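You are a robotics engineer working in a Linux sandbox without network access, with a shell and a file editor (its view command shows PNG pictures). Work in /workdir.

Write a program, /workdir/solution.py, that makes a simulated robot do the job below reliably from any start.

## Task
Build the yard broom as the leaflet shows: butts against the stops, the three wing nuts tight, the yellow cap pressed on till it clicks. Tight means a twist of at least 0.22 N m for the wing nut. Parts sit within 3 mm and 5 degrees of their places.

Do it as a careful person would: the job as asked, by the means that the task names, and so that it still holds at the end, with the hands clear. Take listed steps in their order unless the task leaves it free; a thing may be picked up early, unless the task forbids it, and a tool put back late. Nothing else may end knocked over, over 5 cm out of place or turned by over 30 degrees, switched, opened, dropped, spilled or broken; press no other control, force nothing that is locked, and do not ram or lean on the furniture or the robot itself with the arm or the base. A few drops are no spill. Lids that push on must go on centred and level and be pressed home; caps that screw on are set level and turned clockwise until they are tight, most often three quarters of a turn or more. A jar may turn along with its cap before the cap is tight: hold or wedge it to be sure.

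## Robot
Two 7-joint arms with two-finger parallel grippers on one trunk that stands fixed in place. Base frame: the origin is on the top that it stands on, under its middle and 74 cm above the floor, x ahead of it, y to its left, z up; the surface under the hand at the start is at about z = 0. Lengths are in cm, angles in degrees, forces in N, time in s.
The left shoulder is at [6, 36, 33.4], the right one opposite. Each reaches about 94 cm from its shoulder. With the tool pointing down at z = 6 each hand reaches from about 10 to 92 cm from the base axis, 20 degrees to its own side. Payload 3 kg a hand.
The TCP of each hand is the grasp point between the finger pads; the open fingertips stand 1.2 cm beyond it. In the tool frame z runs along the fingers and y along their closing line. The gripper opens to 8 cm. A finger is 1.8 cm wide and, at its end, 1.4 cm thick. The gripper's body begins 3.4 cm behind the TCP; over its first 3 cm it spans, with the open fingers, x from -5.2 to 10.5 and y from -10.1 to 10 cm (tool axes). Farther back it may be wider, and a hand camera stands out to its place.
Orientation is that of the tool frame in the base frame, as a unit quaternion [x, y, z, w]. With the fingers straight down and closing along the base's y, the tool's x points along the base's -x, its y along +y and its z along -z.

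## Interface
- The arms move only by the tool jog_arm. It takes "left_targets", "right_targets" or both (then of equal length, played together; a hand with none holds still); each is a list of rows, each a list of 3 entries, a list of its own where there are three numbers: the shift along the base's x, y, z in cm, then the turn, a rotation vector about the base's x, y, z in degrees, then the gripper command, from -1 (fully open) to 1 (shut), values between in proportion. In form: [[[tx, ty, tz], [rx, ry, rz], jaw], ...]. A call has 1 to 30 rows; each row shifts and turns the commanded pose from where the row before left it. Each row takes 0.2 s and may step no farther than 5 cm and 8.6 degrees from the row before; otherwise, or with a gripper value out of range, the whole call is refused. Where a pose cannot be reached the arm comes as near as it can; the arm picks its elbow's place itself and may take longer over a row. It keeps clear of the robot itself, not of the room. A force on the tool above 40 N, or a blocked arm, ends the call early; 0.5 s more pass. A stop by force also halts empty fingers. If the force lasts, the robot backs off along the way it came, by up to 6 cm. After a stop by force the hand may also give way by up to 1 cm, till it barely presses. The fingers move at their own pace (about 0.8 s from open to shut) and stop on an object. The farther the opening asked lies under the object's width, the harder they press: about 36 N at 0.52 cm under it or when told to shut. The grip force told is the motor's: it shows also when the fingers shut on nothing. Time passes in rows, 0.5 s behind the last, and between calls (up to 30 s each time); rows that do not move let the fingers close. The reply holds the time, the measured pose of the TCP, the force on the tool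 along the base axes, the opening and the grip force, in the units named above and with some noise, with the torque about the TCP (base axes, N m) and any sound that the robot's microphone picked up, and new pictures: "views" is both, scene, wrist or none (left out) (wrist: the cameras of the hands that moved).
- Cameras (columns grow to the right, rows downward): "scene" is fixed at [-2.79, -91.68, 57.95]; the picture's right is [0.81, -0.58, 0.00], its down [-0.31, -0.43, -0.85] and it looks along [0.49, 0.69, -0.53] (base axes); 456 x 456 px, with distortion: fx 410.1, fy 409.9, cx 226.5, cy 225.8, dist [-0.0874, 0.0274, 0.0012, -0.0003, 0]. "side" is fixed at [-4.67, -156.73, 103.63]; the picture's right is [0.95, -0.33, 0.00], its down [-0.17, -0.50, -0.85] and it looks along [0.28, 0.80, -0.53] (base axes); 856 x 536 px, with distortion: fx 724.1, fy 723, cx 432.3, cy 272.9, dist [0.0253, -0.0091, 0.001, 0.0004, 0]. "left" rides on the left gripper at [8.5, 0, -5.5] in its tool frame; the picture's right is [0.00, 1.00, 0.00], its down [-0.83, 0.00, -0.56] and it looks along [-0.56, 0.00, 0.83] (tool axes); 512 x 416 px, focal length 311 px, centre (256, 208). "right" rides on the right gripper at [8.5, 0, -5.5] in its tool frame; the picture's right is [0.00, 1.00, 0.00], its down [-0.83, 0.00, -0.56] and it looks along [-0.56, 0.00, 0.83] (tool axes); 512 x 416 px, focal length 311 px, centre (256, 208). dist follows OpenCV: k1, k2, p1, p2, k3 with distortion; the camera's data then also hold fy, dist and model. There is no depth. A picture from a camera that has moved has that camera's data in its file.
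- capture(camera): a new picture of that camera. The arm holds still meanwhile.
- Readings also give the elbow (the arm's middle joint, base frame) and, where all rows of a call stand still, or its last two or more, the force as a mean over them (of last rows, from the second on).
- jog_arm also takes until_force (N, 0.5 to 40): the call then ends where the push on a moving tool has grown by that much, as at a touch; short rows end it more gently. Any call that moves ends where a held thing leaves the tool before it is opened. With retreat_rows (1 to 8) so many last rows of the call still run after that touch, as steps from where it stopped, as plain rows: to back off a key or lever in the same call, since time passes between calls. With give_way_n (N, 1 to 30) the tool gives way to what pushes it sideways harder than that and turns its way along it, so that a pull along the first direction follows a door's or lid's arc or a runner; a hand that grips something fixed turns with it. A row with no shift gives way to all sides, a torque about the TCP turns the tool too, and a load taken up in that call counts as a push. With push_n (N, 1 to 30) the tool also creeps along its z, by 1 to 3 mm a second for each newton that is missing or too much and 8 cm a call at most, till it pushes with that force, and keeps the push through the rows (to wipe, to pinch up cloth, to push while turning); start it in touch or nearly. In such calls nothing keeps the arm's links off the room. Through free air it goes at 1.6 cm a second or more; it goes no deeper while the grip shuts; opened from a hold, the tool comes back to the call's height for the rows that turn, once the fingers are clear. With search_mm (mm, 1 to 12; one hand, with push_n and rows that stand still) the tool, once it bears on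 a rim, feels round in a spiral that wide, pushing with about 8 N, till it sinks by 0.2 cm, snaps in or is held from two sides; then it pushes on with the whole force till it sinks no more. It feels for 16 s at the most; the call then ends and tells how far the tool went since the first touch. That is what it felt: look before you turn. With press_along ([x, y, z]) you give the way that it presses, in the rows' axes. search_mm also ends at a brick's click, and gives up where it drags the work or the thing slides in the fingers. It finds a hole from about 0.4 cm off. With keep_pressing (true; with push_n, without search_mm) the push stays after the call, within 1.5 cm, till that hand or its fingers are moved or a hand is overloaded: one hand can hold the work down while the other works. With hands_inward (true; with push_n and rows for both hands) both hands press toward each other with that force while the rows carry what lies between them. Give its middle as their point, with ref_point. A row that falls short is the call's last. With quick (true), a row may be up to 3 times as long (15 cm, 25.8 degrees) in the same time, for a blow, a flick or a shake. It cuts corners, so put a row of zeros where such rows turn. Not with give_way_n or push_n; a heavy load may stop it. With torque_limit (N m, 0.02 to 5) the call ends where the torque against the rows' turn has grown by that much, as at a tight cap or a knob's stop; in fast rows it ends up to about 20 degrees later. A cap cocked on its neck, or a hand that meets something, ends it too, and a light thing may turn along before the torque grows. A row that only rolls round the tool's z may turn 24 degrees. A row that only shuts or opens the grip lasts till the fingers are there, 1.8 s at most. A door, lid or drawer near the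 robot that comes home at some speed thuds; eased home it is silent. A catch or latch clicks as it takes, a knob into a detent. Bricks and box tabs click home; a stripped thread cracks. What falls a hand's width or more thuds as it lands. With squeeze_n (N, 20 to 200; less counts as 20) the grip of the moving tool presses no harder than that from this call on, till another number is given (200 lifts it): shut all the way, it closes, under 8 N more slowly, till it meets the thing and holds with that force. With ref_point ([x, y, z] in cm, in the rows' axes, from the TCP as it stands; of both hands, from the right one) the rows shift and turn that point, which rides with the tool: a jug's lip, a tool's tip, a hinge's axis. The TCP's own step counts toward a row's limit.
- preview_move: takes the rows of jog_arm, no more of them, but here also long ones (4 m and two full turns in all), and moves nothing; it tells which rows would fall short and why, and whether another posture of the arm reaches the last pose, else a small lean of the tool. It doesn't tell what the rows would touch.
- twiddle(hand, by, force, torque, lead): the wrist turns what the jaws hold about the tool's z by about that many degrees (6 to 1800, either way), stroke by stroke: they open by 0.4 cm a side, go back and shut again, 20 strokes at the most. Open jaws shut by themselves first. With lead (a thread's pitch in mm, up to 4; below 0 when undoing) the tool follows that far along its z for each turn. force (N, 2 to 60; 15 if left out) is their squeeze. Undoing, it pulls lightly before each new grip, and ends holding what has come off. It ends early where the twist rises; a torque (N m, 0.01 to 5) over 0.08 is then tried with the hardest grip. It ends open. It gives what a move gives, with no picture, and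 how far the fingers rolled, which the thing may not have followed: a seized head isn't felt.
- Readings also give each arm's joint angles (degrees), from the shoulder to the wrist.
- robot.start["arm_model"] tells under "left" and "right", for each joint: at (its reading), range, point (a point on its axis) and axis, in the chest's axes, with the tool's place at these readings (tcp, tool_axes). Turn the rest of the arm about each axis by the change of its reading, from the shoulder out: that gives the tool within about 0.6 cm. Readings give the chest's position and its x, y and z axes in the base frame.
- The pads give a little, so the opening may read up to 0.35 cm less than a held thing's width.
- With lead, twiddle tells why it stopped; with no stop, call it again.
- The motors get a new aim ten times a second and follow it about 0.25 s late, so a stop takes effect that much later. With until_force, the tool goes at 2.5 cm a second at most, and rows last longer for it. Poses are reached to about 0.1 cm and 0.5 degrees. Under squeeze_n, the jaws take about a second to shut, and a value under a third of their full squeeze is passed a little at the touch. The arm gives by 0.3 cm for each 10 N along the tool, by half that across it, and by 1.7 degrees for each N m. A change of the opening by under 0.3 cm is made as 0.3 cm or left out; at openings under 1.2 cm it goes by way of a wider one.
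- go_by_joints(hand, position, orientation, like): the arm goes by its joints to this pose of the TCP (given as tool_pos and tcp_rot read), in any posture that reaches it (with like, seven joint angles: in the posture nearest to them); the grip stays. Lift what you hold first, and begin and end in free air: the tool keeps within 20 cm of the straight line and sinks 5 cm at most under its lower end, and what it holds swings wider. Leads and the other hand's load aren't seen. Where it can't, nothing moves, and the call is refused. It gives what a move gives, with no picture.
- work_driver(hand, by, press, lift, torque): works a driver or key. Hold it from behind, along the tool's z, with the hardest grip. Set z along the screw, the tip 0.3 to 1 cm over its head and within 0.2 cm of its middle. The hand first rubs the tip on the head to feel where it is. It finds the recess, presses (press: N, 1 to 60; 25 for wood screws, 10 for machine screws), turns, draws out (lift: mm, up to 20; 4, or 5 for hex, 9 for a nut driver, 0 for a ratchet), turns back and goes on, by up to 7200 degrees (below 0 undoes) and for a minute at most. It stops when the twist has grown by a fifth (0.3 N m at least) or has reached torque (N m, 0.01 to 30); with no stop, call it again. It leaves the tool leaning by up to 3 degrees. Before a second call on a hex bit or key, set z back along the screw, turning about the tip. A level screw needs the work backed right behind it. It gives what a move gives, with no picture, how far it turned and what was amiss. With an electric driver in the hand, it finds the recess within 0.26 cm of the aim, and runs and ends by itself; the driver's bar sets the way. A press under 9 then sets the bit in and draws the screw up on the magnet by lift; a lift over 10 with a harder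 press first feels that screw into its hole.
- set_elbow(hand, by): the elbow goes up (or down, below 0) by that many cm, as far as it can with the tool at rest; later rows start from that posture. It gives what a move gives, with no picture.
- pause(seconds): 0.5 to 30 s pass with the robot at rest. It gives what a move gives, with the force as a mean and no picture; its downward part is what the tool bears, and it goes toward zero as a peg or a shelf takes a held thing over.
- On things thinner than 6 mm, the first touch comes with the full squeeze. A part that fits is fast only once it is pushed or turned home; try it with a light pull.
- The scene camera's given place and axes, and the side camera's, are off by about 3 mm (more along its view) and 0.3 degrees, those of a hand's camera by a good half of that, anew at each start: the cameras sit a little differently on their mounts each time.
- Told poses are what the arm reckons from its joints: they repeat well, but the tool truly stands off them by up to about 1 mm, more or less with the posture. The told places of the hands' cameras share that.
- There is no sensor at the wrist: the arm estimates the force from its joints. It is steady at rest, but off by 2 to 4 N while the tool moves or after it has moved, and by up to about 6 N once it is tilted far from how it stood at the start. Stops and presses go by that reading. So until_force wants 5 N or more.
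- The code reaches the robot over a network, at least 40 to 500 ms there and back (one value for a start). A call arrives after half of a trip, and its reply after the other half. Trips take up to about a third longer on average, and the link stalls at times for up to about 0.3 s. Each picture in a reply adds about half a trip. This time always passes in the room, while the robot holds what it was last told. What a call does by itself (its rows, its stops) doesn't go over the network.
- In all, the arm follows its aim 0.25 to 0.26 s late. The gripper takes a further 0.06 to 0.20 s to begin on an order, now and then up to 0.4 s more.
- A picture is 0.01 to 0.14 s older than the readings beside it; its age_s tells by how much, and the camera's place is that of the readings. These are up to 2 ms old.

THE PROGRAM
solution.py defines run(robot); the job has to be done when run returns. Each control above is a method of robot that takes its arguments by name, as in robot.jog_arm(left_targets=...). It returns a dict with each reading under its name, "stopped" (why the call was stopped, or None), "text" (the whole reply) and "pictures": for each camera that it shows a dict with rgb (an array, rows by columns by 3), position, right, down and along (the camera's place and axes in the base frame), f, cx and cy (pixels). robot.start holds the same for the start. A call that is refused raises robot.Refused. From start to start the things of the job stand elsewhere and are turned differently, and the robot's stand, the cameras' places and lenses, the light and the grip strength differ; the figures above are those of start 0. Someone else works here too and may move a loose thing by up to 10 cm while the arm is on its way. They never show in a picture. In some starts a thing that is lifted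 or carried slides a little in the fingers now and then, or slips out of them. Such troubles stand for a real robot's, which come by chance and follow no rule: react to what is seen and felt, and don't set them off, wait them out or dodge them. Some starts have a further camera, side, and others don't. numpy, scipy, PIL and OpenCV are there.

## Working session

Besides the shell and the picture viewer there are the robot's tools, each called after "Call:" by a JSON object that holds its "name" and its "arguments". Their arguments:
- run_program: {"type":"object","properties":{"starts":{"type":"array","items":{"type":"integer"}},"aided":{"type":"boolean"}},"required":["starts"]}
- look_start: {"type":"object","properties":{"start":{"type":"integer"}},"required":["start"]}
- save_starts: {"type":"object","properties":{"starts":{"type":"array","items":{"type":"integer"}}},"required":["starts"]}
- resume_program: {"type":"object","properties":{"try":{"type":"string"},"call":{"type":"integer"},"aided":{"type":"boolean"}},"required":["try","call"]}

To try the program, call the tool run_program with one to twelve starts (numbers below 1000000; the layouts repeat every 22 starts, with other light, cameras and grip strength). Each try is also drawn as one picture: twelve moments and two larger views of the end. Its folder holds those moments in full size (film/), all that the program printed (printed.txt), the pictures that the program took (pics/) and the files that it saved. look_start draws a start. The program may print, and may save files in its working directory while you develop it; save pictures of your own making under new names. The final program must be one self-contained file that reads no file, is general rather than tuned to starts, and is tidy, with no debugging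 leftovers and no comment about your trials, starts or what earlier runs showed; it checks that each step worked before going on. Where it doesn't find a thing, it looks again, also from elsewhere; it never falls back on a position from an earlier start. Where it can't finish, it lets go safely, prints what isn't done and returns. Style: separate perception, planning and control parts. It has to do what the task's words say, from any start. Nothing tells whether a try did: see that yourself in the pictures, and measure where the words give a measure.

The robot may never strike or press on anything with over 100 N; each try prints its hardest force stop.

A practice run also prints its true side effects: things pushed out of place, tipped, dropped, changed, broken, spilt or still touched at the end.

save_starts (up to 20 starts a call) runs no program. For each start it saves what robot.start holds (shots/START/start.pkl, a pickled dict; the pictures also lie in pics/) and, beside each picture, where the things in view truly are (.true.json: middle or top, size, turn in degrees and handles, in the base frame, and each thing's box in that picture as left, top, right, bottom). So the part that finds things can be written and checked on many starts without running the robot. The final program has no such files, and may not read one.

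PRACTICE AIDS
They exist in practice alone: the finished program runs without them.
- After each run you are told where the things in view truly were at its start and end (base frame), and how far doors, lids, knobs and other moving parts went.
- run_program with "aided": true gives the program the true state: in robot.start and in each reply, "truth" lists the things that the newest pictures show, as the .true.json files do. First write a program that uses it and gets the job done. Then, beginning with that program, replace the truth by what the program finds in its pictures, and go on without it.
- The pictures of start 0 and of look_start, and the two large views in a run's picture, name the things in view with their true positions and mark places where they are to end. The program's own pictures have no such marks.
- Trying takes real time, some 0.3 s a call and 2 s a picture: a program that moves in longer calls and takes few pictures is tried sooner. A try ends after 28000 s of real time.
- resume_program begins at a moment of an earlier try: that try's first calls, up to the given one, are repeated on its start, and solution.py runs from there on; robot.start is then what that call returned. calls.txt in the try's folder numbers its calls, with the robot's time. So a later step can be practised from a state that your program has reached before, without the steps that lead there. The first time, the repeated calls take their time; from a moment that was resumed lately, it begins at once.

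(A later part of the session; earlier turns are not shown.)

```bash
cd /workdir && cat src/p00*.py src/p40*.py
```

```text
"""Build the yard broom of the leaflet with two arms and their hand cameras.

Lengths are in cm, angles in degrees, forces in N. The file has five parts: the
shapes of the things, perception, planning, control, and the steps of the job.
"""
import contextlib
import copy
import functools
import itertools
from collections import namedtuple

import cv2
import numpy as np
from scipy import ndimage
from scipy.spatial.transform import Rotation

EX, EY, EZ = np.eye(3)


class Trouble(Exception):
    """A step did not work out; the message tells what was seen or felt."""


class NoWay(Trouble):
    """A hand cannot get to where it was sent, and has not set out."""


def unit(v):
    v = np.asarray(v, float)
    return v / np.maximum(np.linalg.norm(v, axis=-1, keepdims=True), 1e-12)


def wrap(angle, period=360.0):
    return (angle + period / 2) % period - period / 2


def heading(v):
    return float(np.degrees(np.arctan2(v[1], v[0])))


def level(yaw):
    """The level unit vector with this heading."""
    return np.array([np.cos(np.radians(yaw)), np.sin(np.radians(yaw)), 0.0])


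def turn(vector):
    """Rotation matrix of a rotation vector in degrees."""
    return cv2.Rodrigues(np.radians(np.asarray(vector, float)))[0]


def turn_vector(matrix):
    return np.degrees(Rotation.from_matrix(matrix).as_rotvec())


class Pose:
    """A rigid motion: rotation matrix R, then shift p."""

    def __init__(self, p=(0, 0, 0), R=None):
        self.p = np.array(p, float)
        self.R = np.eye(3) if R is None else np.array(R, float)

    @staticmethod
    def flat(x, y, z, yaw):
        return Pose((x, y, z), turn(yaw * EZ))

    @property
    def yaw(self):
        return heading(self.R[:, 0])

    def __call__(self, points):
        return np.asarray(points, float) @ self.R.T + self.p

    def __matmul__(self, other):
        return Pose(self(other.p), self.R @ other.R)

    def inv(self):
        return Pose(-self.R.T @ self.p, self.R.T)

    def shifted(self, shift):
        return Pose(self.p + shift, self.R)

    def varied(self, change):
        """The pose after a shift change[:3] and a turn change[3:], both in its own axes."""
        return self @ Pose(change[:3], turn(change[3:6]))


def tool_pose(p, yaw=0.0, pitch=0.0, roll=0.0):
    """Fingers down, the camera looking along yaw; pitch > 0 points the fingers that way too."""
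    return Pose(p, turn(yaw * EZ) @ turn(-pitch * EY) @ turn(roll * EX) @ np.diag([-1.0, 1.0, -1.0]))


# ======================================================================================
# Planning. A stance is a tool pose as six numbers: x, y, z, yaw, pitch and roll.
# ======================================================================================

Solid = namedtuple("Solid", "low high pad", defaults=[0.0])
Kind = namedtuple("Kind", "name solids shape find grasps rest seats", defaults=[None] * 5)
# A grasp: the tool's pose in the thing's axes, the width between the fingers and their opening
# before. An exact one is fit for assembly. The hand first looks from peek farther on the camera's
# side, and it sets the thing down with the pitch put, which may tip the thing over.
Grasp = namedtuple("Grasp", "tool width opening cost exact peek put", defaults=[0.0, False, 0.0, 0.0])
# A transfer takes a thing to a target on the table or, with a seat, into the broom.
Transfer = namedtuple("Transfer", "thing arm grasp target seat", defaults=[None])

GRID = np.array(list(itertools.product(*map(np.arange, *TABLE))))
FINGERTIP = 1.2
LIFT, HOVER = 3.0, 7.0
NUT_GRIP, WING_CLEARANCE = FINGERTIP + 0.35, 4.6
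# How far the plans keep an arm from the rest of the robot: as a rule, and where nothing else will do.
CAUTION, DARING = 1.5, -1.5
LAST_RESORT = 30
MOST_MOVES, MOST_TROUBLES = 60, 10


class Thing:
    """Something on the table. Once it is in the broom it has a seat: its pose in the shell's axes."""

    def __init__(self, kind, pose):
        self.kind, self.pose, self.seat, self.lost = kind, pose, None, False

    @property
    def middle(self):
        return self.pose(middle_of(self.kind))

    @property
    def body(self):
        return moved(self.pose, balls(self.kind.solids))


def grid_cells(spots):
    """The numbers of the points of GRID that lie nearest to these spots."""
    size = np.int32(TABLE[1] - TABLE[0])
    return np.clip(np.int32(np.round(spots - TABLE[0])), 0, size - 1) @ (size[1], 1)


def corners(solid):
    return np.array(list(itertools.product(*zip(np.subtract(solid.low, solid.pad), np.add(solid.high, solid.pad)))))


def balls(solids, spacing=1.5):
    """Rows of x, y, z and radius that fill these solids."""
    return np.array([(*point, solid.pad) for solid in solids for point in itertools.product(
        *(np.linspace(a, b, int(np.ceil((b - a) / spacing)) + 1) for a, b in zip(solid.low, solid.high)))])


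def middle_of(kind):
    return np.mean([np.add(solid.low, solid.high) / 2 for solid in kind.solids], axis=0)


def lowest(body):
    return np.min(body[:, 2] - body[:, 3])


def moved(pose, body):
    return np.column_stack([pose(body[:, :3]), body[:, 3]])


@functools.lru_cache(maxsize=None)
def gripper_balls(opening):
    inner = opening / 2
    fingers = [Solid((-0.9, min(side * a, side * b), z0), (0.9, max(side * a, side * b), z1)) for side in (1, -1)
               for a, b, z0, z1 in ((inner, inner + 1.4, -0.6, FINGERTIP), (inner + 0.3, inner + 2.3, -3.4, -1.8))]
    housing = [Solid((-1.6, -8.6, -8.9), (1.6, 8.6, -4.9), 1.5), Solid((-5.2, -1.8, -8.5), (-5.2, 1.8, -4.5)),
               Solid((9.23, 0, -6.58), (9.23, 0, -6.58), 1.85), Solid((4, 0, -9), (8, 0, -9), 1.2),
               Solid((0, 0, -22), (0, 0, -14), 6.0)]
    return np.vstack([balls(fingers, 1.0), balls(housing, 2.0)])


def gap_between(body, other):
    """The least distance between two sets of balls."""
    a, b = body.reshape(-1, 1, 4), other.reshape(1, -1, 4)
    return np.min(np.linalg.norm(a[..., :3] - b[..., :3], axis=-1) - a[..., 3] - b[..., 3])


class Obstacles:
    """The solids of some things."""

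    def __init__(self, things):
        pairs = [(thing, solid) for thing in things for solid in thing.kind.solids]
        self.things = [thing for thing, _ in pairs]
        self.axes = np.array([thing.pose.R for thing in self.things]).reshape(-1, 3, 3)
        self.centres = np.array([t.pose(np.add(s.low, s.high) / 2) for t, s in pairs]).reshape(-1, 3)
        self.halves = np.array([np.subtract(s.high, s.low) / 2 for _, s in pairs]).reshape(-1, 3)
        self.pads = np.array([solid.pad for _, solid in pairs])
        self.spans = np.einsum("nij,nj->ni", np.abs(self.axes), self.halves) + self.pads[:, None]

    def clearances(self, spots, z=1.5):
        """How far each of these spots, at this height over the table, is from the nearest solid."""
        points = np.column_stack([spots[:, :2], np.full(len(spots), z)])
        local = np.einsum("pnj,njk->pnk", points[:, None] - self.centres, self.axes)
        return np.min(np.linalg.norm(np.maximum(np.abs(local) - self.halves, 0), axis=-1) - self.pads, axis=1)

    def near(self, body, margin):
        """The things that come nearer to these balls than the margin."""
        reach = body[:, 3].max() + margin
        low, high = body[:, :3].min(0) - reach, body[:, :3].max(0) + reach
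        found = []
        for n in np.flatnonzero(np.all((self.centres + self.spans > low) & (self.centres - self.spans < high), 1)):
            outside = np.maximum(np.abs((body[:, :3] - self.centres[n]) @ self.axes[n]) - self.halves[n], 0)
            gap = np.min(np.sqrt(np.einsum("ij,ij->i", outside, outside)) - body[:, 3])
            if gap - self.pads[n] < margin and self.things[n] not in found:
                found.append(self.things[n])
        return found

    def meet_arm(self, arm, stances):
        """Whether an arm's links touch anything but the robot, which keeps clear of itself."""
        return any(thing.kind not in (ARM_BASE, POLE) for thing in self.near(arm.links(stances), 0.0))


def stance_axes(stances):
    return Rotation.from_euler("ZYX", stances[..., 3:] * (1, -1, 1), degrees=True).as_matrix() * (-1, 1, -1)


def stance_pose(stance):
    return Pose(stance[:3], stance_axes(stance))


def raised(stance, by):
    return stance + (0, 0, by, 0, 0, 0)


def backed(stance, by, aside=0.0):
    """The stance drawn back along the tool, and shifted toward the camera's side."""
    return stance + np.r_[stance_axes(stance) @ (aside, 0, -by), 0, 0, 0]


def between(a, b, step, angle):
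    """The stances that lead evenly from a to b in steps no longer than these, b among them."""
    change = b - a
    count = max(np.linalg.norm(change[:3]) / step, (np.hypot(*change[3:5]) + abs(change[5])) / angle, 1)
    return np.linspace(a, b, int(np.ceil(count - 1e-9)) + 1)[1:]


class Arm:
    """What one arm can reach with its elbow up."""
    UPPER, FORE, WRIST, HAND, LEAST_STRETCH = 32.66, 39.28, 8.8, 20.7, 20.8
    HAND_BULK = np.array([(0, 0, -1, 2.6), (9.2, 0, -6.6, 1.0), (0, -7, -6.9, 2.3), (0, 7, -6.9, 2.3), (0, 0, -6.9, 2.3),
                          (0, 0, -14, 5.5), (0, 0, -20.7, 4.9)])

    def __init__(self, side, model, chest):
        self.side = side
        self.shoulder = np.add(chest, model["point"][0])
        self.sense = -np.sign(model["axis"][0][2])
        self.mid_roll = np.mean(model["range"][6]) * self.sense
        self.half_roll = np.ptp(model["range"][6]) / 2
        self.cramped, self.parking = False, None

    def stance(self, pose):
        """The stance of a tool pose, with the yaw that lies in the range of the last joint."""
        yaw, pitch, roll = Rotation.from_matrix(pose.R * (-1, 1, -1)).as_euler("ZYX", degrees=True)
        middle = self.mid_yaw(pose.p)
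        return np.array([*pose.p, middle + wrap(yaw - middle), -pitch, roll])

    def posture(self, stances):
        """Per stance: the tool's axes, the level way outward, the way from wrist to hand, the wrist, the forearm's slope."""
        stances = np.atleast_2d(stances)
        axes = stance_axes(stances)
        along = axes[:, :, 2]
        hub = stances[:, :3] - self.HAND * along - self.shoulder
        outward = unit(hub * (1, 1, 0))
        offset = unit(outward - np.sum(outward * along, 1, keepdims=True) * along)
        wrist = hub - self.WRIST * offset
        stretch = np.linalg.norm(wrist, axis=1)
        bend = np.arccos(np.clip((self.FORE ** 2 + stretch ** 2 - self.UPPER ** 2) / (2 * self.FORE * stretch), -1, 1))
        return axes, outward, offset, wrist, np.arcsin(wrist[:, 2] / stretch) - bend

    def mid_yaw(self, point):
        """The tool's yaw at this point with the last joint in the middle of its range."""
        return heading(point - self.shoulder) + self.mid_roll

    def ease(self, stances):
        return self.eases(stances).min()

    def eases(self, stances):
        """How far each of these stances is from the arm's limits; below zero it is out of reach.

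        A tool that leans sideways counts as a limit, for it makes the elbow swing out.
        """
        axes, outward, offset, wrist, slope = self.posture(stances)
        along, stretch = axes[:, :, 2], np.linalg.norm(wrist, axis=1)
        flex = np.degrees(slope - np.arctan2(np.sum(outward * along, 1), -along[:, 2])) + 77.9
        aside = np.degrees(np.arcsin(np.abs(np.sum(np.cross(outward, EZ) * along, 1))))
        roll = np.degrees(np.arctan2(np.sum(offset * axes[:, :, 1], 1), -np.sum(offset * axes[:, :, 0], 1)))
        return np.min([stretch - self.LEAST_STRETCH, 69.5 - stretch, np.sum(wrist * outward, 1) - 11.0,
                       (flex + 22.0 - 1.5 * aside) / 2, (21.5 - aside) / 3,
                       (self.half_roll - 6.0 - 0.6 * aside - np.abs(wrap(-roll - self.mid_roll))) / 4], axis=0)

    def comfort(self, points):
        """How far within its reach each of these points on the table lies, for a tool that points down."""
        own, other = (np.linalg.norm((points - self.shoulder * (1, side, 1))[..., :2], axis=-1) for side in (1, -1))
        return np.min([own - self.LEAST_STRETCH - 9.5, 75.0 - own, other - 24.0], axis=0)

    def forearm(self, stances):
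        """Per stance: the tool's axes, the level way outward, and five points from the wrist to the elbow."""
        axes, outward, _, wrist, slope = self.posture(stances)
        along = np.cos(slope)[:, None] * outward + np.sin(slope)[:, None] * EZ
        return axes, outward, (self.shoulder + wrist)[:, None] - np.linspace(0, self.FORE, 5)[:, None] * along[:, None]

    def links(self, stances):
        """Balls that fill the wrist and the forearm at these stances."""
        _, outward, points = self.forearm(stances)
        centres = np.vstack([points + aside * np.cross(outward, EZ)[:, None] for aside in (-5.5, 5.5)]).reshape(-1, 3)
        return np.column_stack([centres, np.full(len(centres), 7.0)])

    def bulk(self, stances):
        """Per stance, balls from the fingers to the elbow, as wide as the robot keeps its other parts from them."""
        axes, _, points = self.forearm(stances)
        hand = self.HAND_BULK[:, :3] @ axes.transpose(0, 2, 1) + np.atleast_2d(stances)[:, None, :3]
        radii = np.tile(np.r_[self.HAND_BULK[:, 3], 8.5, 8, 8, 8, 8.8], (len(hand), 1))
        return np.dstack([np.hstack([hand, points]), radii])

    def barrier(self, stance):
        """Balls round all that the other arm must keep from while this one is at a stance."""
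        bulk, = self.bulk(stance)
        return np.vstack([bulk, [(*self.shoulder + share * (bulk[-1, :3] - self.shoulder), 11.3) for share in (0.33, 0.66)],
                          [(*self.shoulder[:2], z, radius) for z, radius in ((3, 12), (11, 12), (self.shoulder[2], 14.3))],
                          [(-0.6, 0, z, 6.0) for z in (2, 10)]])

    def passes(self, stances, barrier, margin):
        return gap_between(self.bulk(stances), barrier) > margin

    def squared(self, stance, joints):
        """Joint angles near these that put the elbow in the upright plane through shoulder and hand."""
        outward = heading(self.posture(stance)[1][0])
        return [-self.sense * outward, joints[1], 0.0, joints[3], 0.0, joints[5], self.sense * (stance[3] - outward)]


def lowest_corner(pitch):
    """How far the lower corner of a fingertip lies under the TCP."""
    return FINGERTIP * np.cos(np.radians(pitch)) + 0.9 * abs(np.sin(np.radians(pitch)))


def leaning(x, tips, pitches, width, opening, cost, exact=False, peek=0.0):
    """Grasps across a thing's x axis, the fingertips at the height tips; they lean where an upright hand has no room."""
    return [Grasp(tool_pose((x, 0, tips + lowest_corner(pitch)), yaw, pitch), width, opening, cost + abs(pitch) / 10,
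                  exact, peek, pitch) for pitch in pitches for yaw in (0, 180)]


def shell_grasps(pose):
    """By the walls of the handle's channel or, where those are out of reach, by a stud."""
    return (leaning(2.3, SHELL_FLOOR + 0.12, [0], 3.34, 5.0, 0, True)
            + [grasp for x in (2.5, 5.9) for grasp in leaning(x, SHELL_FLOOR + 0.08, (-18, -10, 10, 18), 3.34, 5.0, 2 * x, True)]
< truncated lines 343-690 >
...              return cost
            way.thing.seat = way.seat
            way.thing.pose = way.target if way.seat else way.thing.kind.rest(way.target)
            cost += 0 if way.seat else {WASHER.name: 8.0, BAR.name: 5.0}.get(way.thing.kind.name, 0.6)
            log('   ', way.thing.kind.name, way.arm.side, 'IN' if way.seat else way.thing.middle[:2])
        raise Trouble("the plan leads nowhere")

    def choose_site(self):
        """The best of the first few likely sites at which the whole job can be done."""
        workable = []
        for cost, site in self.likely_sites(12):
            try:
                workable.append((cost + self.rehearse(site), site))
                log('site', fp(site), round(cost, 1), round(workable[-1][0], 1))
            except Trouble as trouble:
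                log('site', fp(site), round(cost, 1), trouble)
                continue
            if len(workable) == 3:
                break
        if not workable:
            raise Trouble("there is no room to build the broom")
        self.site = min(workable, key=lambda choice: choice[0])[1]

    def parking_stance(self, arm):
        """High up and drawn in, turned away from the other arm as far as the wall lets it."""
        walls = Obstacles(self.all(WALL))
        for yaw in np.sign(arm.shoulder[1]) * np.arange(50, -31, -10):
            stance = np.r_[arm.shoulder[:2] + 32 * level(yaw)[:2], 42, yaw, 0, 0]
            if not walls.near(moved(stance_pose(stance), gripper_balls(8.0)), 6.0):
                break
        return stance

    def allows(self, arm, tool, opening, obstacles, peek=0.0):
        """Whether the arm can come down to this tool pose from above."""
        if tool.R[2, 2] > -0.3 or np.linalg.norm((tool.p - arm.shoulder)[:2]) > 90:
            return False
        stance, hand = arm.stance(tool), gripper_balls(round(opening, 1))
        body, above = moved(tool, hand), [backed(stance, HOVER), backed(stance, HOVER, peek)]
        way = np.array([stance, raised(stance, LIFT), *above])
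        return (lowest(body) > -0.05 and arm.ease(way) > 0 and not obstacles.near(body, 0.1)
                and not any(other is arm and np.all(np.abs(stance - failed) < (2, 2, 10, 12, 5, 5)) for other, failed in self.refused)
                and not obstacles.meet_arm(arm, stance) and arm.passes(way, self.barriers[arm], self.caution)
                and not any(obstacles.near(moved(stance_pose(up), hand), 0.9) for up in above))

    def picks(self, thing, pose, exact=False, without=(), also=(), under=np.inf):
        """The arms and grasps, under a cost, by which a thing at this pose can be taken, were some things gone or others there."""
        obstacles = self.obstacles(thing, *without, also=also)
        grasps = [grasp._replace(peek=grasp.peek * exact) for grasp in thing.kind.grasps(pose)
                  if grasp.cost < under and (grasp.exact or not exact)]
        return [(arm, grasp) for grasp in grasps for arm in self.arms
                if self.allows(arm, pose @ grasp.tool, grasp.opening, obstacles, grasp.peek)]

    def effort(self, way):
        """What a transfer costs: a poor grasp, much turning, a strained arm."""
        start, goal = (way.arm.stance(end @ way.grasp.tool) for end in (way.thing.pose, way.target))
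        return way.grasp.cost + abs(goal[3] - start[3]) / 60 - min(way.arm.ease([start, goal]), 6.0)

    def fittings(self, thing, picks, seats):
        """The transfers by which these picks go on into these seats."""
        fixed = Obstacles(self.fixtures)
        arms = self.turners(seats[0]) if thing.kind is NUT else self.team()[:1] if thing.kind in (GRIP, CAP) else self.arms
        return (Transfer(thing, arm, grasp, self.site @ seat, seat) for arm, grasp in picks if arm in arms
                for seat in seats if self.allows(arm, self.site @ seat @ grasp.tool, grasp.opening, fixed))

    def fitters(self, thing, seats):
        """The arms that can put a thing in one of these seats."""
        grasps = [grasp for grasp in thing.kind.grasps(self.site @ seats[0]) if grasp.exact]
        return [arm for arm in self.arms if any(self.fittings(thing, [(arm, grasp) for grasp in grasps], seats))]

    def deliveries(self, thing, seats):
        """The ways to bring a thing to one of these seats, best first."""
        return sorted(self.fittings(thing, self.picks(thing, thing.pose, exact=True), seats), key=self.effort)

    def parkings(self, thing, picks, takers):
        """Ways to set a thing down clear of all else and of the broom, best within reach of one of the takers."""
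        others = self.obstacles(thing)
        room = np.min([others.clearances(GRID) - 1.6, Obstacles(self.rooms(thing.kind)).clearances(GRID) - 2.0,
                       GRID[:, 0] - 12.0, 78.0 - GRID[:, 0]], axis=0)
        spots = GRID[(room > 0) & np.all(GRID % 2 == 0, axis=1)]
        spots = np.column_stack([spots, np.zeros(len(spots))])
        reach = np.max([arm.comfort(spots) for arm in takers], axis=0)
        base = np.linalg.norm(spots - thing.middle, axis=1) / 10 - np.minimum(reach, 0) * 2 - np.minimum(reach, 8) / 3
        body, choices = balls(thing.kind.solids, 2.5), []
        for number, (arm, grasp) in enumerate(picks[:12]):
            for spin in range(-180, 180, 15):
                tool = tool_pose((0, 0, 0), arm.stance(thing.pose @ grasp.tool)[3] + spin, grasp.put)
                target = tool @ grasp.tool.inv()
                height = 0.08 - min(lowest(moved(target, body)), -lowest_corner(grasp.put))
                target = target.shifted(height * EZ - target(middle_of(thing.kind)) * (1, 1, 0))
                tool, footprint = target @ grasp.tool, moved(target, body)
                need = footprint[:, 3] + 6.0 * (footprint[:, 2] > 6)
                spare = np.min(room[grid_cells(spots[:, None, :2] + footprint[:, :2])] - need, axis=1)
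                free = spots[spare > 0]
                if not len(free):
                    continue
                stances = arm.stance(tool) + np.column_stack([free, np.zeros_like(free)])
                ease = np.minimum(arm.eases(stances), arm.eases(raised(stances, LIFT)))
                costs = ((base - np.minimum(spare, 2.5))[spare > 0] + grasp.cost + number / 4 + abs(spin) / 60
                         - np.minimum(ease, 4) / 2 + 1000 * (ease <= 0))
                for rank in range(8):
                    best = np.argmin(costs)
                    if costs[best] < 500:
                        choices.append((costs[best] + rank, arm, grasp, target.shifted(free[best])))
                    costs[np.linalg.norm(free - free[best], axis=1) < 5.0] += 1000
        for _, arm, grasp, target in sorted(choices, key=lambda choice: choice[0]):
            if self.allows(arm, target @ grasp.tool, grasp.opening, others):
                yield Transfer(thing, arm, grasp, target)

    def side_step(self, thing, seats=None):
        """A move of a thing to where it can be fitted from, or at least nearer to that; None if there is none.

        Without seats it must go in any case, and any place will do from which it can be taken again.
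        """
        wanted, rooms = seats or self.free_seats(thing.kind), self.rooms(thing.kind)
        takers = self.fitters(thing, wanted) or self.arms
        picks = sorted(self.picks(thing, thing.pose), key=lambda pick: self.effort(Transfer(thing, *pick, thing.pose)))

        def merit(pose):
            if any(self.fittings(thing, self.picks(thing, pose, exact=True, also=rooms), wanted)):
                return 3
            arms = [arm for arm, _ in self.picks(thing, pose, also=rooms, under=LAST_RESORT)]
            return bool(arms) + any(arm in takers for arm in arms)

        best = (merit(thing.pose) if seats else 0, None)
        for count, way in enumerate(itertools.islice(self.parkings(thing, picks, takers) if picks else (), 150)):
            best = max(best, (merit(thing.kind.rest(way.target)), way), key=lambda choice: choice[0])
            if best[0] == 3 or best[1] and (count > 60 or way.grasp.cost >= LAST_RESORT and best[0] == 2):
                break
        return best[1]

    def make_way(self, things, seats=None):
        """A side step of one of these things or, failing that, of a thing that keeps the hands from one."""
        blockers = (other for thing in things for other in self.parts if other is not thing and not other.seat
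                    and len(self.picks(thing, thing.pose, without=[other])) > len(self.picks(thing, thing.pose)))
        for way in itertools.chain((self.side_step(thing, seats) for thing in things), map(self.side_step, blockers)):
            if way:
                return way
        raise Trouble(f"the {things[0].kind.name} cannot be moved")

    def next_bundle(self):
        """A move toward filling the groove that has least in its way, best with a bundle that is in the way."""
        body = balls(BUNDLE.solids)
        blocked = {seat: self.in_the_way(moved(self.site @ seat, body), 2.0) for seat in self.free_seats(BUNDLE)}
        seat = min(blocked, key=lambda s: len(blocked[s]) - 0.9 * any(thing.kind is BUNDLE for thing in blocked[s]))
        bundles = sorted([thing for thing in blocked[seat] if thing.kind is BUNDLE] or self.loose(BUNDLE),
                         key=lambda bundle: -sum(bundle in things for things in blocked.values()))
        if any(thing is not bundles[0] for thing in blocked[seat]):
            return self.make_way([t for t in blocked[seat] if t.kind is not BUNDLE] or bundles[::-1])
        ways = (way for bundle in bundles for way in self.deliveries(bundle, [seat]))
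        return next(ways, None) or self.make_way(bundles, [seat])

    def hemmed_in(self):
        """The parts that can be taken now, but not once the broom has grown beside them."""
        for thing in self.parts:
            rooms = self.rooms(thing.kind) if thing.kind in (WASHER, NUT, GRIP, CAP) else self.rooms(SHELL)
            if (thing.kind is not SHELL and Obstacles(rooms).near(thing.body, 10.0) and self.picks(thing, thing.pose)
                    and not self.picks(thing, thing.pose, also=rooms)):
                yield thing

    def next_part(self, kind, room):
        """A move toward filling the seat of this kind that the fewest loose parts can get to."""
        blockers = [t for t in self.in_the_way(moved(self.site, balls(room.solids)), 1.0) if t.kind is not kind]
        if blockers:
            return self.make_way(blockers)
        if kind is SHELL:
            for way in filter(None, map(self.side_step, self.hemmed_in())):
                return way
        groups = [list(seats) for _, seats in itertools.groupby(self.free_seats(kind), lambda seat: tuple(seat.p))]
        seats, ways = min(((seats, [way for thing in self.loose(kind) for way in self.deliveries(thing, seats)])
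                           for seats in groups), key=lambda choice: len({way.thing for way in choice[1]}))
        if not ways:
            return self.make_way(self.loose(kind), seats)
        return min(ways, key=self.effort)

    def next_move(self):
        """The transfer that the job calls for next; None when all is fitted."""
        try:
            self.caution = CAUTION
            return self.plan_move()
        except Trouble:
            self.caution = DARING
            return self.plan_move()

    def plan_move(self):
        """A standing grip is laid down early, lest it be knocked over; else the leaflet sets the order."""
        grip = self.one(GRIP)
        if is_upright(grip.pose, 0) and self.picks(grip, grip.pose, under=LAST_RESORT):
            way = self.side_step(grip)
            if way and way.grasp.cost < LAST_RESORT:
                return way
        for kind, _, room in STEPS:
            if self.loose(kind):
                return self.next_bundle() if kind is BUNDLE else self.next_part(kind, room)
        return None

    def routes(self, arm, start, goal, opening, load, obstacles, barrier):
        """Ways from one stance to another, clear of the obstacles and the other arm: up, across, by a hub if need be, down."""
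        hand = gripper_balls(round(opening, 1))
        first_gap, last_gap = (gap_between(arm.bulk(end), barrier) - 0.3 for end in (start, goal))
        leeway = min(CAUTION, first_gap, max(last_gap, DARING - 1.0))

        def clear(stances, margin):
            stances = np.vstack([stances[:1]] + [between(a, b, 2.5, 6.0) for a, b in zip(stances, stances[1:])])
            if (arm.ease(stances[1:]) < min(0.0, arm.ease(start) - 1.0) or not arm.passes(stances, barrier, leeway)
                    or obstacles.meet_arm(arm, stances[1:])):
                return False
            axes = stance_axes(stances)
            for body in [hand] if load is None else [load, hand]:
                points = (body[:, :3] @ axes.transpose(0, 2, 1) + stances[:, None, :3]).reshape(-1, 3)
                swept = np.column_stack([points, np.tile(body[:, 3], len(stances))])
                if (lowest(swept) < min(margin, 0.5) or obstacles.near(swept, margin)
                        or body is load and gap_between(swept, barrier[:len(arm.HAND_BULK)]) < 2.0):
                    return False
            return True

        first, last = (end * (1, 1, 1, 1, 0, 0) for end in (start, goal))
        crossings = [[start, goal], [start, first, last, goal]]
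        for x, y in itertools.product(range(30, 62, 6), range(-48, 84, 8)):
            turns = [np.array([x, y, 0, yaw, 0, 0]) for yaw in (start[3], (start[3] + goal[3]) / 2, goal[3])]
            crossings += [[start, turns[1], goal], [start, *turns[::2], goal], [start, first, *turns[::2], last, goal]]
        choices = [(rise + 3 * len(way) + np.linalg.norm(np.diff(np.array(way)[:, :2], axis=0), axis=1).sum(), rise, way)
                   for way in crossings for rise in (0, 3, 7, 12, 20, 30)]
        for _, rise, way in sorted(choices, key=lambda choice: choice[0])[:400]:
            way = np.array(way)
            way[:, 2] = np.maximum(way[:, 2], min(start[2], goal[2]) + rise)
            if clear(way, 0.8):
                yield [*way, goal]

    def lookouts(self):
        """Spots from over which the whole of the work's part of the table can be seen."""
        first, last = self.one(OTHER_WORK).pose.p[1] + 12, self.all(WALL)[-1].pose.p[1] - 18
        return np.array(list(itertools.product((30, 54), np.linspace(first, last, 5))))

    def viewpoints(self, arm, eye, near):
        """Stances that put the hand camera at this place, looking down; those like a given stance first."""
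        tools = [tool_pose(eye, near[3] + yaw, -20) @ Pose(-CAMERA_MOUNT.p) for yaw in range(0, 360, 20)]
        stances = [arm.stance(tool) for tool in tools if self.allows(arm, tool, 8.0, self.obstacles())]
        return sorted(stances, key=lambda s: abs(s[3] - near[3]) / 30 - min(arm.ease(s), 4.0))
```

```bash
cd /workdir && sed -n 250,605p src/p40_plan.py
```

```text
def shell_grasps(pose):
    """By the walls of the handle's channel or, where those are out of reach, by a stud."""
    return (leaning(2.3, SHELL_FLOOR + 0.12, [0], 3.34, 5.0, 0, True)
            + [grasp for x in (2.5, 5.9) for grasp in leaning(x, SHELL_FLOOR + 0.08, (-18, -10, 10, 18), 3.34, 5.0, 2 * x, True)]
            + [Grasp(tool_pose(stud + (STOP_TOP + 0.2 + FINGERTIP) * EZ, yaw), 2 * STUD_RADIUS, 2.4, LAST_RESORT)
               for stud in STUDS[:2] for yaw in (0, 180)])


def cover_grasps(pose):
    """By the knob; the exact ones bring a hole into the camera's view."""
    return [Grasp(tool_pose((KNOB_X, y, COVER_THICK + 0.15 + FINGERTIP), yaw), KNOB_WIDTH, 3.8, 0, y * yaw < 0, 2.0)
            for y in (0, 2.9, -2.9) for yaw in (90, -90)]


def bar_grasps(pose):
    depth = min(BAR_THICK + 0.4, pose.p[2] - 0.03)
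    return [Grasp(tool_pose((0, y, FINGERTIP - depth), yaw), 2 * BAR_HALF[0], 4.2, 0, y * yaw < 0, 2.0)
            for y in (0, 2.9, -2.9) for yaw in (90, -90)]


def bundle_grasps(pose):
    """The exact ones have the tie in the camera's view."""
    upright = [Grasp(tool_pose((x, 0, FINGERTIP - 0.6), yaw), width, width + 1.3, abs(x - 17) / 2,
                     yaw == 0 and 12 < x < 17, max(x - 5, 0) * (yaw == 0 and x < 17))
               for x, width in ((16, 2.1), (13.5, 2.0), (22, 2.3), (28, 2.6), (7.5, 1.8), (3, 1.8)) for yaw in (0, 180)]
    return upright + [grasp for x, radius in ((1.2, 0.9), (4, 0.9), (25, 1.23), (29, 1.33))
                      for grasp in leaning(x, 0.1 - radius, (-32, -18, 18, 32), 2 * radius, 2 * radius + 1.3, abs(x - 17) / 2)]


def handle_grasps(pose):
    return [Grasp(tool_pose((x, 0, FINGERTIP - 0.9), yaw), 2 * radius, 4.0, abs(x - 15) / 4, yaw == 0 and x < 12, 3.0)
            for x, radius in ((10.8, HANDLE_RADIUS), (16, HANDLE_RADIUS), (23, SPIGOT_RADIUS)) for yaw in (0, 180)]


def washer_grasps(pose):
    tips = -min(WASHER_THICK + 0.1, pose.p[2] - 0.03)
    return [Grasp(tool_pose((0, 0, tips + FINGERTIP), yaw, pitch),
                  2 * WASHER_RADIUS, 3.4, abs(pitch) / 2, True, -6.0, pitch) for yaw in (0, 180) for pitch in (0, -14)]


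def is_upright(pose, axis):
    return pose.R[2, axis] > 0.7


def grip_grasps(pose):
    """A standing grip is laid on its side where that can be done."""
    width = 2 * GRIP_RADIUS
    if not is_upright(pose, 0):
        return [Grasp(tool_pose((x, 0, FINGERTIP - 1.1), yaw), width, 4.6, abs(x - 6) / 2, yaw == 0 and x == 6)
                for x in (6.0, 2.5, 9.5) for yaw in (0, 180)]
    return [Grasp(pose.inv() @ tool_pose(pose(x * EX), yaw, pitch), width, 5.0, cost, put=put)
            for x, pitch, put, cost in ((9.0, 40, -48, 0), (9.0, -55, 28, 1), (9.0, 26, -48, 2), (9.6, 0, 0, LAST_RESORT))
            for yaw in range(0, 360, 15)]


def cap_grasps(pose):
    width = 2 * CAP_RADIUS
    if not is_upright(pose, 0):
        return [Grasp(tool_pose((1.3, 0, FINGERTIP - 1.05), yaw), width, 4.2, 0, yaw == 0) for yaw in (0, 180)]
    return [Grasp(pose.inv() @ tool_pose(pose.p + (lowest_corner(pitch) + 0.2) * EZ, yaw, pitch), width, 4.2, cost, put=put)
            for pitch, put, cost in ((-45, 28, 0), (28, -45, 0), (0, 0, LAST_RESORT)) for yaw in range(0, 360, 15)]


def nut_grasps(pose):
    """An upright nut is taken by its boss, a lying one by its wing tips, so as to be stood up.

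    One that is hemmed in is taken higher up: by its wings, or by the ends of its boss.
    """
    if is_upright(pose, 2):
        return (leaning(0, 0.15, [0], 2 * BOSS_RADIUS, 2.8, 0, True, -6.0)
                + leaning(0, BOSS_HEIGHT + 0.1, (0, -15, 15), 2 * WING_HALF, 1.6, LAST_RESORT))
    thread, floor = heading(pose.R[:, 2]), pose.p[2] - BOSS_RADIUS

    def grasp(along, tips, yaw, pitch, *more, put):
        spot = pose(along * EZ) * (1, 1, 0) + (floor + tips + lowest_corner(pitch)) * EZ
        return Grasp(pose.inv() @ tool_pose(spot, thread + yaw, pitch), *more, put=put)

    span = 3.4 * np.hypot(*pose.R[:2, 0])
    return ([grasp(1.45 + 0.012 * abs(pitch), 0.08, yaw, pitch, span, 4.6, cost, put=put) for yaw, pitch, put, cost in
             ((180, 20, -48, 0), (0, -40, 28, 0), (180, 0, 0, LAST_RESORT), (0, 0, 0, LAST_RESORT))]
            + [grasp(1.45, 0.08, yaw + askew, 0, span, 4.6, LAST_RESORT + 10, put=0) for yaw in (0, 180) for askew in (-18, 18)]
            + [grasp(0.8, 0.1, yaw, pitch, 1.6, 3.0, LAST_RESORT + 4 + abs(pitch) / 6, put=pitch)
               for yaw in (90, -90) for pitch in (0, -18, 18)]
            + [grasp(BOSS_HEIGHT / 2, 0.92, yaw, pitch, BOSS_HEIGHT, 2.2, LAST_RESORT + 14 + abs(pitch) / 6, put=pitch)
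               for yaw in (90, -90) for pitch in (0, -12, 12)])


def rests_level(height):
    """A function that tells how a thing comes to rest on the table when let go at a pose."""
    return lambda pose: Pose.flat(*pose.p[:2], height, pose.yaw)


def bundle_rest(pose):
    return rests_level(0.0)(pose) @ BUNDLE_REST


def tube_rest(radius):
    return lambda pose: standing(pose.p * (1, 1, 0)) if is_upright(pose, 0) else rests_level(radius)(pose)


def nut_rest(pose):
    if is_upright(pose, 2):
        return rests_level(0.0)(pose)
    return lying_nut(pose(0.95 * EZ) * (1, 1, 0) + BOSS_RADIUS * EZ, heading(pose.R[:, 2]))


def rod(start, end, radius):
    return Solid((start + 0.6 * radius, 0, 0), (end - 0.6 * radius, 0, 0), radius)


def plate(top):
    return [Solid((-7.4, -12, 0), (1.5, 12, top)), Solid((1.5, -8.5, 0), (4.5, 8.5, top)),
            Solid((4.5, -4.5, 0), (7.4, 4.5, top))]


def slot(number):
    """Where a bundle lies in the shell: the grooves fan out from a point on the handle's side."""
    return (Pose.flat(FAN_CENTRE, 0, SHELL_FLOOR + BUTT_RADIUS, 180 + (number - 3.5) * FAN_STEP)
            @ Pose(STOP_RADIUS * EX))


def on_studs():
    """Where washer and nut meet on each stud."""
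    return [Pose.flat(*stud[:2], 3.5, yaw) for stud in STUDS for yaw in range(0, 180, 30)]


def on_handle(x):
    return [Pose((STUDS[2][0] - HANDLE_HOLE + x, 0, 1.65))]


SHELL = Kind("shell", plate(SHELL_FLOOR)
             + [Solid((-7.4, -10, 0), (0.8, 10, STOP_TOP)), Solid((1.2, -1.7, 0), (7.2, 1.7, 1.9))]
             + [Solid(stud + STUD_RADIUS * EZ, stud + (STUD_TOP - STUD_RADIUS) * EZ, STUD_RADIUS) for stud in STUDS],
             shell_shape, find_shells, shell_grasps, rests_level(0), [Pose()])
BUNDLE = Kind("bundle", [rod(0, 9.5, BUTT_RADIUS), rod(9, 21, 1.12), rod(20, BUNDLE_LENGTH, 1.4)],
              bundle_shape, find_bundles, bundle_grasps, bundle_rest, [slot(number) for number in range(8)])
BAR = Kind("clamp bar", [Solid((-1.3, -11.8, -BAR_THICK), (1.3, 11.8, 0))], bar_shape, find_bars, bar_grasps,
           rests_level(BAR_THICK), [Pose.flat(KNOB_X, 0, 2.7, yaw) for yaw in (0, 180)])
HANDLE = Kind("handle", [rod(0, HANDLE_STEP, HANDLE_RADIUS), rod(HANDLE_STEP - 1, HANDLE_LENGTH, SPIGOT_RADIUS)],
              handle_shape, find_handles, handle_grasps, rests_level(HANDLE_RADIUS), on_handle(0))
COVER = Kind("cover", plate(COVER_THICK) + [Solid((KNOB_X - 1, -5.9, 0), (KNOB_X + 1, 5.9, KNOB_TOP))],
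             cover_shape, find_covers, cover_grasps, rests_level(0), [Pose(2.8 * EZ)])
WASHER = Kind("washer", [Solid((-0.9, -0.9, -WASHER_THICK), (0.9, 0.9, 0))],
              washer_shape, fit_washer, washer_grasps, rests_level(WASHER_THICK), on_studs())
NUT = Kind("wing nut", [Solid((-0.6, -0.6, 0), (0.6, 0.6, BOSS_HEIGHT)), Solid((-1.5, 0, 1.0), (1.5, 0, 1.7), 0.2)],
           nut_shape, fit_nut, nut_grasps, nut_rest, on_studs())
GRIP = Kind("grip", [rod(0, GRIP_LENGTH, GRIP_RADIUS)], grip_shape, find_grips, grip_grasps,
            tube_rest(GRIP_RADIUS), on_handle(HANDLE_STEP))
CAP = Kind("cap", [Solid((0.7, -0.7, -0.7), (1.6, 0.7, 0.7), 0.7), rod(2.3, CAP_LENGTH, 0.9)],
           cap_shape, find_caps, cap_grasps, tube_rest(CAP_RADIUS), on_handle(HANDLE_LENGTH - CAP_DEPTH))
TRAY = Kind("tray", [Solid((-4.8, -13.5, 0), (4.8, 13.5, TRAY_TOP - 0.1))]
            + [Solid((0.9, y - 0.5, 0), (5.0, y + 0.5, 2.0)) for y in (-7, 7)]
            + [Solid((x - 1.5, y - 0.35, 0), (x + 1.5, y + 0.35, 1.7)) for x, y, _ in WASHERS_ON_TRAY],
            tray_shape, find_trays)
LEAFLET = Kind("leaflet", [Solid((0, -LEAFLET_HALF, -16), (32, LEAFLET_HALF, 0), 0.3)])
OTHER_WORK = Kind("other work", [Solid((12, -100, 0), (100, -2, 5)), Solid((31, -100, 0), (100, 0, 30))])
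WALL = Kind("wall", [Solid((0, -200, 0), (20, 200, 150))])
ARM_BASE = Kind("robot", [Solid((0, 0, 0), (0, 0, 45), 7.5), Solid((-16, -6.5, 0), (-3, 6.5, 1), 3.0)])
POLE = Kind("pole", [Solid((-4, 0, 0), (0, 0, 60), 5.5)])
# The room that the broom takes, and that which the hands need round and over it.
HEAD_ROOM = Kind("head", plate(3.5) + [Solid(stud + (-1.4, -1.4, 0), stud + (1.4, 1.4, 5.6)) for stud in STUDS])
FAN_ROOM = Kind("fan", [Solid((x - 7, -half, 0), (x, half, 3)) for x, half in zip(range(-7, -35, -7), (11, 12, 13, 14.3))])
LANE_ROOM = Kind("lane", [Solid((7, -2.7, 0), (15, 2.7, 3)), Solid((15, -1.3, 0), (35, 1.3, 3))])
TAIL_ROOM = Kind("tail", [Solid((21, -2.8, 0), (47, 2.8, 3))])
HAND_ROOM = Kind("hands", [Solid((-19, -20, 6), (6, 20, 25)), Solid((6, -10, 6), (48, 10, 25))])
# The leaflet's steps: what is fitted, how many of it, and the room that must be free for it.
STEPS = [(SHELL, 1, HEAD_ROOM), (BUNDLE, 8, FAN_ROOM), (BAR, 1, HEAD_ROOM), (HANDLE, 1, LANE_ROOM), (COVER, 1, HEAD_ROOM),
         (WASHER, 3, HEAD_ROOM), (NUT, 3, TAIL_ROOM), (GRIP, 1, TAIL_ROOM), (CAP, 1, TAIL_ROOM)]


def survey_tour(left, right, shift):
    """Rows of hand, x, y, pitch and roll that lead from the hands' first y over the whole table."""
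    return [(0, 50, max(left, 25), 0, 0),
            (1, 58 + shift, right - 6, -25, 0), (1, 30 + abs(shift), right - 6, -30, 0),
            (0, 40, max(left + 5, 36), -10, 0),
            (1, 30 + abs(shift), right + 16, -30, 0), (1, 58 + shift, right + 16, -25, 0),
            (1, 45, min(right, -25), -10, 0),
            (0, 60 + shift, left - 6, -25, 0), (0, 32 + abs(shift), left - 6, -30, 0),
            (0, 36 + abs(shift), left + 10, -30, 12), (0, 62 + shift, left + 10, -25, 12)]


class Workshop:
    """What is known of the table, and the plans that follow from it."""

    def __init__(self, arms):
        self.arms = arms
        self.parts = []
        self.fixtures = [Thing(ARM_BASE, Pose(arm.shoulder * (1, 1, 0))) for arm in arms]
        self.fixtures += [Thing(POLE, Pose()), Thing(WALL, Pose((87.5, 0, 0)))]
        self.site = None
        self.barriers, self.refused, self.caution = {}, [], CAUTION

    def furnish(self, tray, leaflet, wall, tips):
        """Note the fixtures. The table beyond the bundles' tips is left to the other work."""
        self.parts = []
        self.fixtures[4:] = [Thing(TRAY, tray), Thing(LEAFLET, leaflet @ Pose(R=turn(-LEAFLET_LEAN * EY))),
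                             Thing(WALL, Pose.flat(0, wall, 0, 90)), Thing(OTHER_WORK, Pose((tips - 3.5) * EY))]
        for arm, other in zip(self.arms, self.arms[::-1]):
            arm.cramped, arm.parking = wall - arm.shoulder[1] < 42, self.parking_stance(arm)
            self.barriers[other] = arm.barrier(arm.parking)

    def all(self, kind):
        return [thing for thing in self.parts + self.fixtures if thing.kind is kind]

    def loose(self, kind):
        return [thing for thing in self.all(kind) if not thing.seat]

    def fitted(self, kind):
        return [thing for thing in self.all(kind) if thing.seat]

    def one(self, kind):
        return self.all(kind)[0]

    def head(self):
        """The part by which the broom's place is seen."""
        return (self.fitted(COVER) or self.all(SHELL))[0]

    def free_seats(self, kind):
        return [seat for seat in kind.seats
                if all(np.linalg.norm((seat.p - thing.seat.p)[:2]) > 1.0 for thing in self.fitted(kind))]

    def team(self):
        """The arm that works at the handle's end, and the one that works at the head meanwhile."""
        first = int(np.argmax(self.team_comforts(self.site.R[None], self.site.p[None])))
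        return self.arms[first], self.arms[1 - first]

    def steadying(self, kind):
        """The arm and the grasp that keep the broom still, by the end of its handle or by the cover's knob."""
        arm, fixed = self.team()[kind is COVER], Obstacles(self.fixtures)
        grasps = (cover_grasps(self.site) if kind is COVER else
                  [Grasp(tool_pose((x, 0, FINGERTIP - 1.3), yaw), 2 * SPIGOT_RADIUS, 4.4) for x in (29, 26) for yaw in (180, 0)])
        for grasp in grasps:
            if self.allows(arm, self.site @ kind.seats[0] @ grasp.tool, grasp.opening, fixed):
                return arm, grasp._replace(peek=0.0)
        raise Trouble(f"the broom cannot be held by its {kind.name}")

    def turners(self, seat):
        """The arms that can give a nut in this seat half a turn at a stroke, the one with most ease first."""
        fixed, spot = Obstacles(self.fixtures), self.site(seat.p + NUT_GRIP * EZ)
        arms = [arm for arm in self.arms if all(self.allows(arm, tool_pose(spot, arm.mid_yaw(spot) + yaw), WING_CLEARANCE, fixed)
                                                for yaw in range(-90, 91, 30))]
        return sorted(arms, key=lambda arm: -min(arm.comfort(spot), 5.0))

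    def team_comforts(self, axes, origins):
        """Per arm at the handle's end and per pose of the shell: how well within reach the work of both arms lies."""
        ends = [np.min([arm.comfort(axes @ (x * EX) + origins) for x in (27, 34, 41)], axis=0) + 1.5 for arm in self.arms]
        heads = [np.min([arm.comfort(axes @ stud + origins) for stud in STUDS], axis=0) + 1.0 for arm in self.arms]
        return np.minimum(ends, heads[::-1])

    def obstacles(self, *but, also=()):
        return Obstacles([thing for thing in [*self.parts, *self.fixtures, *also] if thing not in but])

    def rooms(self, kind):
        """The rooms that the broom comes to fill before a thing of this kind is fitted.

        Till the shell is in place, bundles may lie where the fan will be.
        """
        last = 0 if kind is BUNDLE and self.loose(SHELL) else [step[0] for step in STEPS].index(kind)
        return [Thing(room, self.site) for room in {room.name: room for _, _, room in STEPS[:last + 1]}.values()]

    def set_site(self, pose):
        """The shell is to lie here, or lies here with all that is fitted to it."""
        self.site = pose
        for thing in self.parts:
            if thing.seat:
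                thing.pose = pose @ thing.seat

    def floor(self, spot):
        """The height of what a small thing at this spot would lie on."""
        tops = [0.0]
        for thing, outline, top in ((self.one(TRAY), rectangle(*TRAY_HALF), TRAY_TOP), (self.one(COVER), OUTLINE, COVER_THICK)):
            if cv2.pointPolygonTest(np.float32(outline), tuple(thing.pose.inv()(spot)[:2]), False) > 0:
                tops.append(thing.pose.p[2] + top)
        return max(tops)

    def floors(self, spot):
        """The heights on which a small thing near this spot may lie."""
        return {self.floor(spot + 1.5 * level(yaw)) for yaw in range(0, 360, 45)}

    def vacant(self, points):
        """Which of these points lie on no known thing but the tray."""
        leaflet = self.one(LEAFLET)
        local = leaflet.pose.inv()(points * (1, 1, 0))
        known = Obstacles([t for t in self.parts + self.fixtures if not t.lost and t.kind not in (TRAY, LEAFLET)])
        return (known.clearances(points) > 0.7) & ((local[:, 0] < -0.5) | (np.abs(local[:, 1]) > LEAFLET_HALF + 2))

    def is_new(self, kind, pose):
        """Whether a thing at this pose is none of those of its kind whose places are known."""
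        return all(other.lost or np.linalg.norm(other.middle - pose(middle_of(kind))) > 1.5 for other in self.all(kind))

    def in_the_way(self, body, margin):
        return Obstacles([thing for thing in self.parts if not thing.seat]).near(body, margin)

    def site_costs(self, axes, origins):
        """Per pose of the shell: how strained the arms are there, and how much must go by way of the table."""
        def comfort(point):
            return np.array([arm.comfort(axes @ point + origins) for arm in self.arms])

        knob, fan = KNOB_X * EX, [slot(number)(15 * EX) for number in (0, 7)]
        errands = [(self.one(BAR).middle, knob, 3.0), (self.one(COVER).pose(knob), knob, 1.5),
                   (self.one(HANDLE).pose(11 * EX), 12 * EX, 0.5)]
        errands += [(bundle.pose(15 * EX), np.mean(fan, axis=0), 0.7) for bundle in self.all(BUNDLE)]
        errands += [(washer.middle, stud, 0.7) for washer in self.all(WASHER) for stud in STUDS]
        costs = sum(cost * np.all(np.minimum(comfort(place), [[arm.comfort(source)] for arm in self.arms]) < 0.5, axis=0)
                    for source, place, cost in errands)
        alone = np.min([comfort(place).max(0) for place in (*fan, *STUDS, 12 * EX)], axis=0)
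        together = self.team_comforts(axes, origins).max(0)
        return costs - 2 * np.minimum(alone, 3) - np.minimum(together, 3) + 50 * (np.minimum(alone, together) < 0)

    def roomy_sites(self):
        """The axes and origins of the shell's poses at which the broom and the hands keep clear of the fixtures."""
        fixed, axes, origins = Obstacles(self.fixtures), [], []
        spots = GRID[(GRID[:, 0] > 20) & (GRID[:, 0] < 64) & (GRID[:, 1] % 2 == 0)]
        rooms = [(fixed.clearances(GRID, z), balls([solid._replace(high=(*solid.high[:2], solid.low[2]))
                                                    for room in kinds for solid in room.solids], 3.0))
                 for z, kinds in ((1.0, (TAIL_ROOM, LANE_ROOM, FAN_ROOM, HEAD_ROOM)), (7.0, (HAND_ROOM,)))]
        for yaw in range(2, 360, 4):
            free = spots
            for clearances, body in rooms:
                for points in np.array_split(moved(Pose.flat(0, 0, 0, yaw), body), 8):
                    free = free[np.all(clearances[grid_cells(free[:, None] + points[:, :2])] > 0.9, axis=1)]
            axes += [turn(yaw * EZ)] * len(free)
            origins += [(*spot, 0.0) for spot in free]
        return np.reshape(axes, (-1, 3, 3)), np.reshape(origins, (-1, 3))

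    def likely_sites(self, count):
        """Poses for the shell, well apart, that leave room for the broom; each with its cost, best first."""
        axes, origins = self.roomy_sites()
        costs = self.site_costs(axes, origins)
        loose = Obstacles([thing for thing in self.parts if thing.kind is not SHELL])
        head, rest = balls(HEAD_ROOM.solids, 2.5), balls(FAN_ROOM.solids + LANE_ROOM.solids + TAIL_ROOM.solids, 2.5)
        found = []
        for number in np.argsort(costs)[:min(1500, np.sum(costs < 40))]:
            pose = Pose(origins[number], axes[number])
            cost = sum(2.0 if thing.kind is BUNDLE else 1.0 for thing in loose.near(moved(pose, head), 1.0))
            found.append((costs[number] + cost + 0.3 * len(loose.near(moved(pose, rest), 0.5)), pose))
        sites = []
        for cost, pose in sorted(found, key=lambda site: site[0]):
            if all(np.linalg.norm(pose(STUDS) - other(STUDS), axis=1).max() > 4.0 for _, other in sites):
                sites.append((cost, pose))
        return sites[:count]

    def rehearse(self, site):
        """Play the whole job through in thought; tell how much has to go by way of the table."""
        shop, cost = copy.copy(self), 0.0
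        shop.parts, shop.site = [copy.copy(thing) for thing in self.parts], site
        if not all([shop.steadying(HANDLE), shop.steadying(COVER), *(shop.team()[1] in shop.turners(s) for s in NUT.seats[::6])]):
            raise Trouble("the nuts are out of reach")
        for _ in range(MOST_MOVES):
            way = shop.next_move()
            if way is None:
                return cost
            way.thing.seat = way.seat
            way.thing.pose = way.target if way.seat else way.thing.kind.rest(way.target)
            cost += 0 if way.seat else {WASHER.name: 8.0, BAR.name: 5.0}.get(way.thing.kind.name, 0.6)
            log('   ', way.thing.kind.name, way.arm.side, 'IN' if way.seat else way.thing.middle[:2])
```

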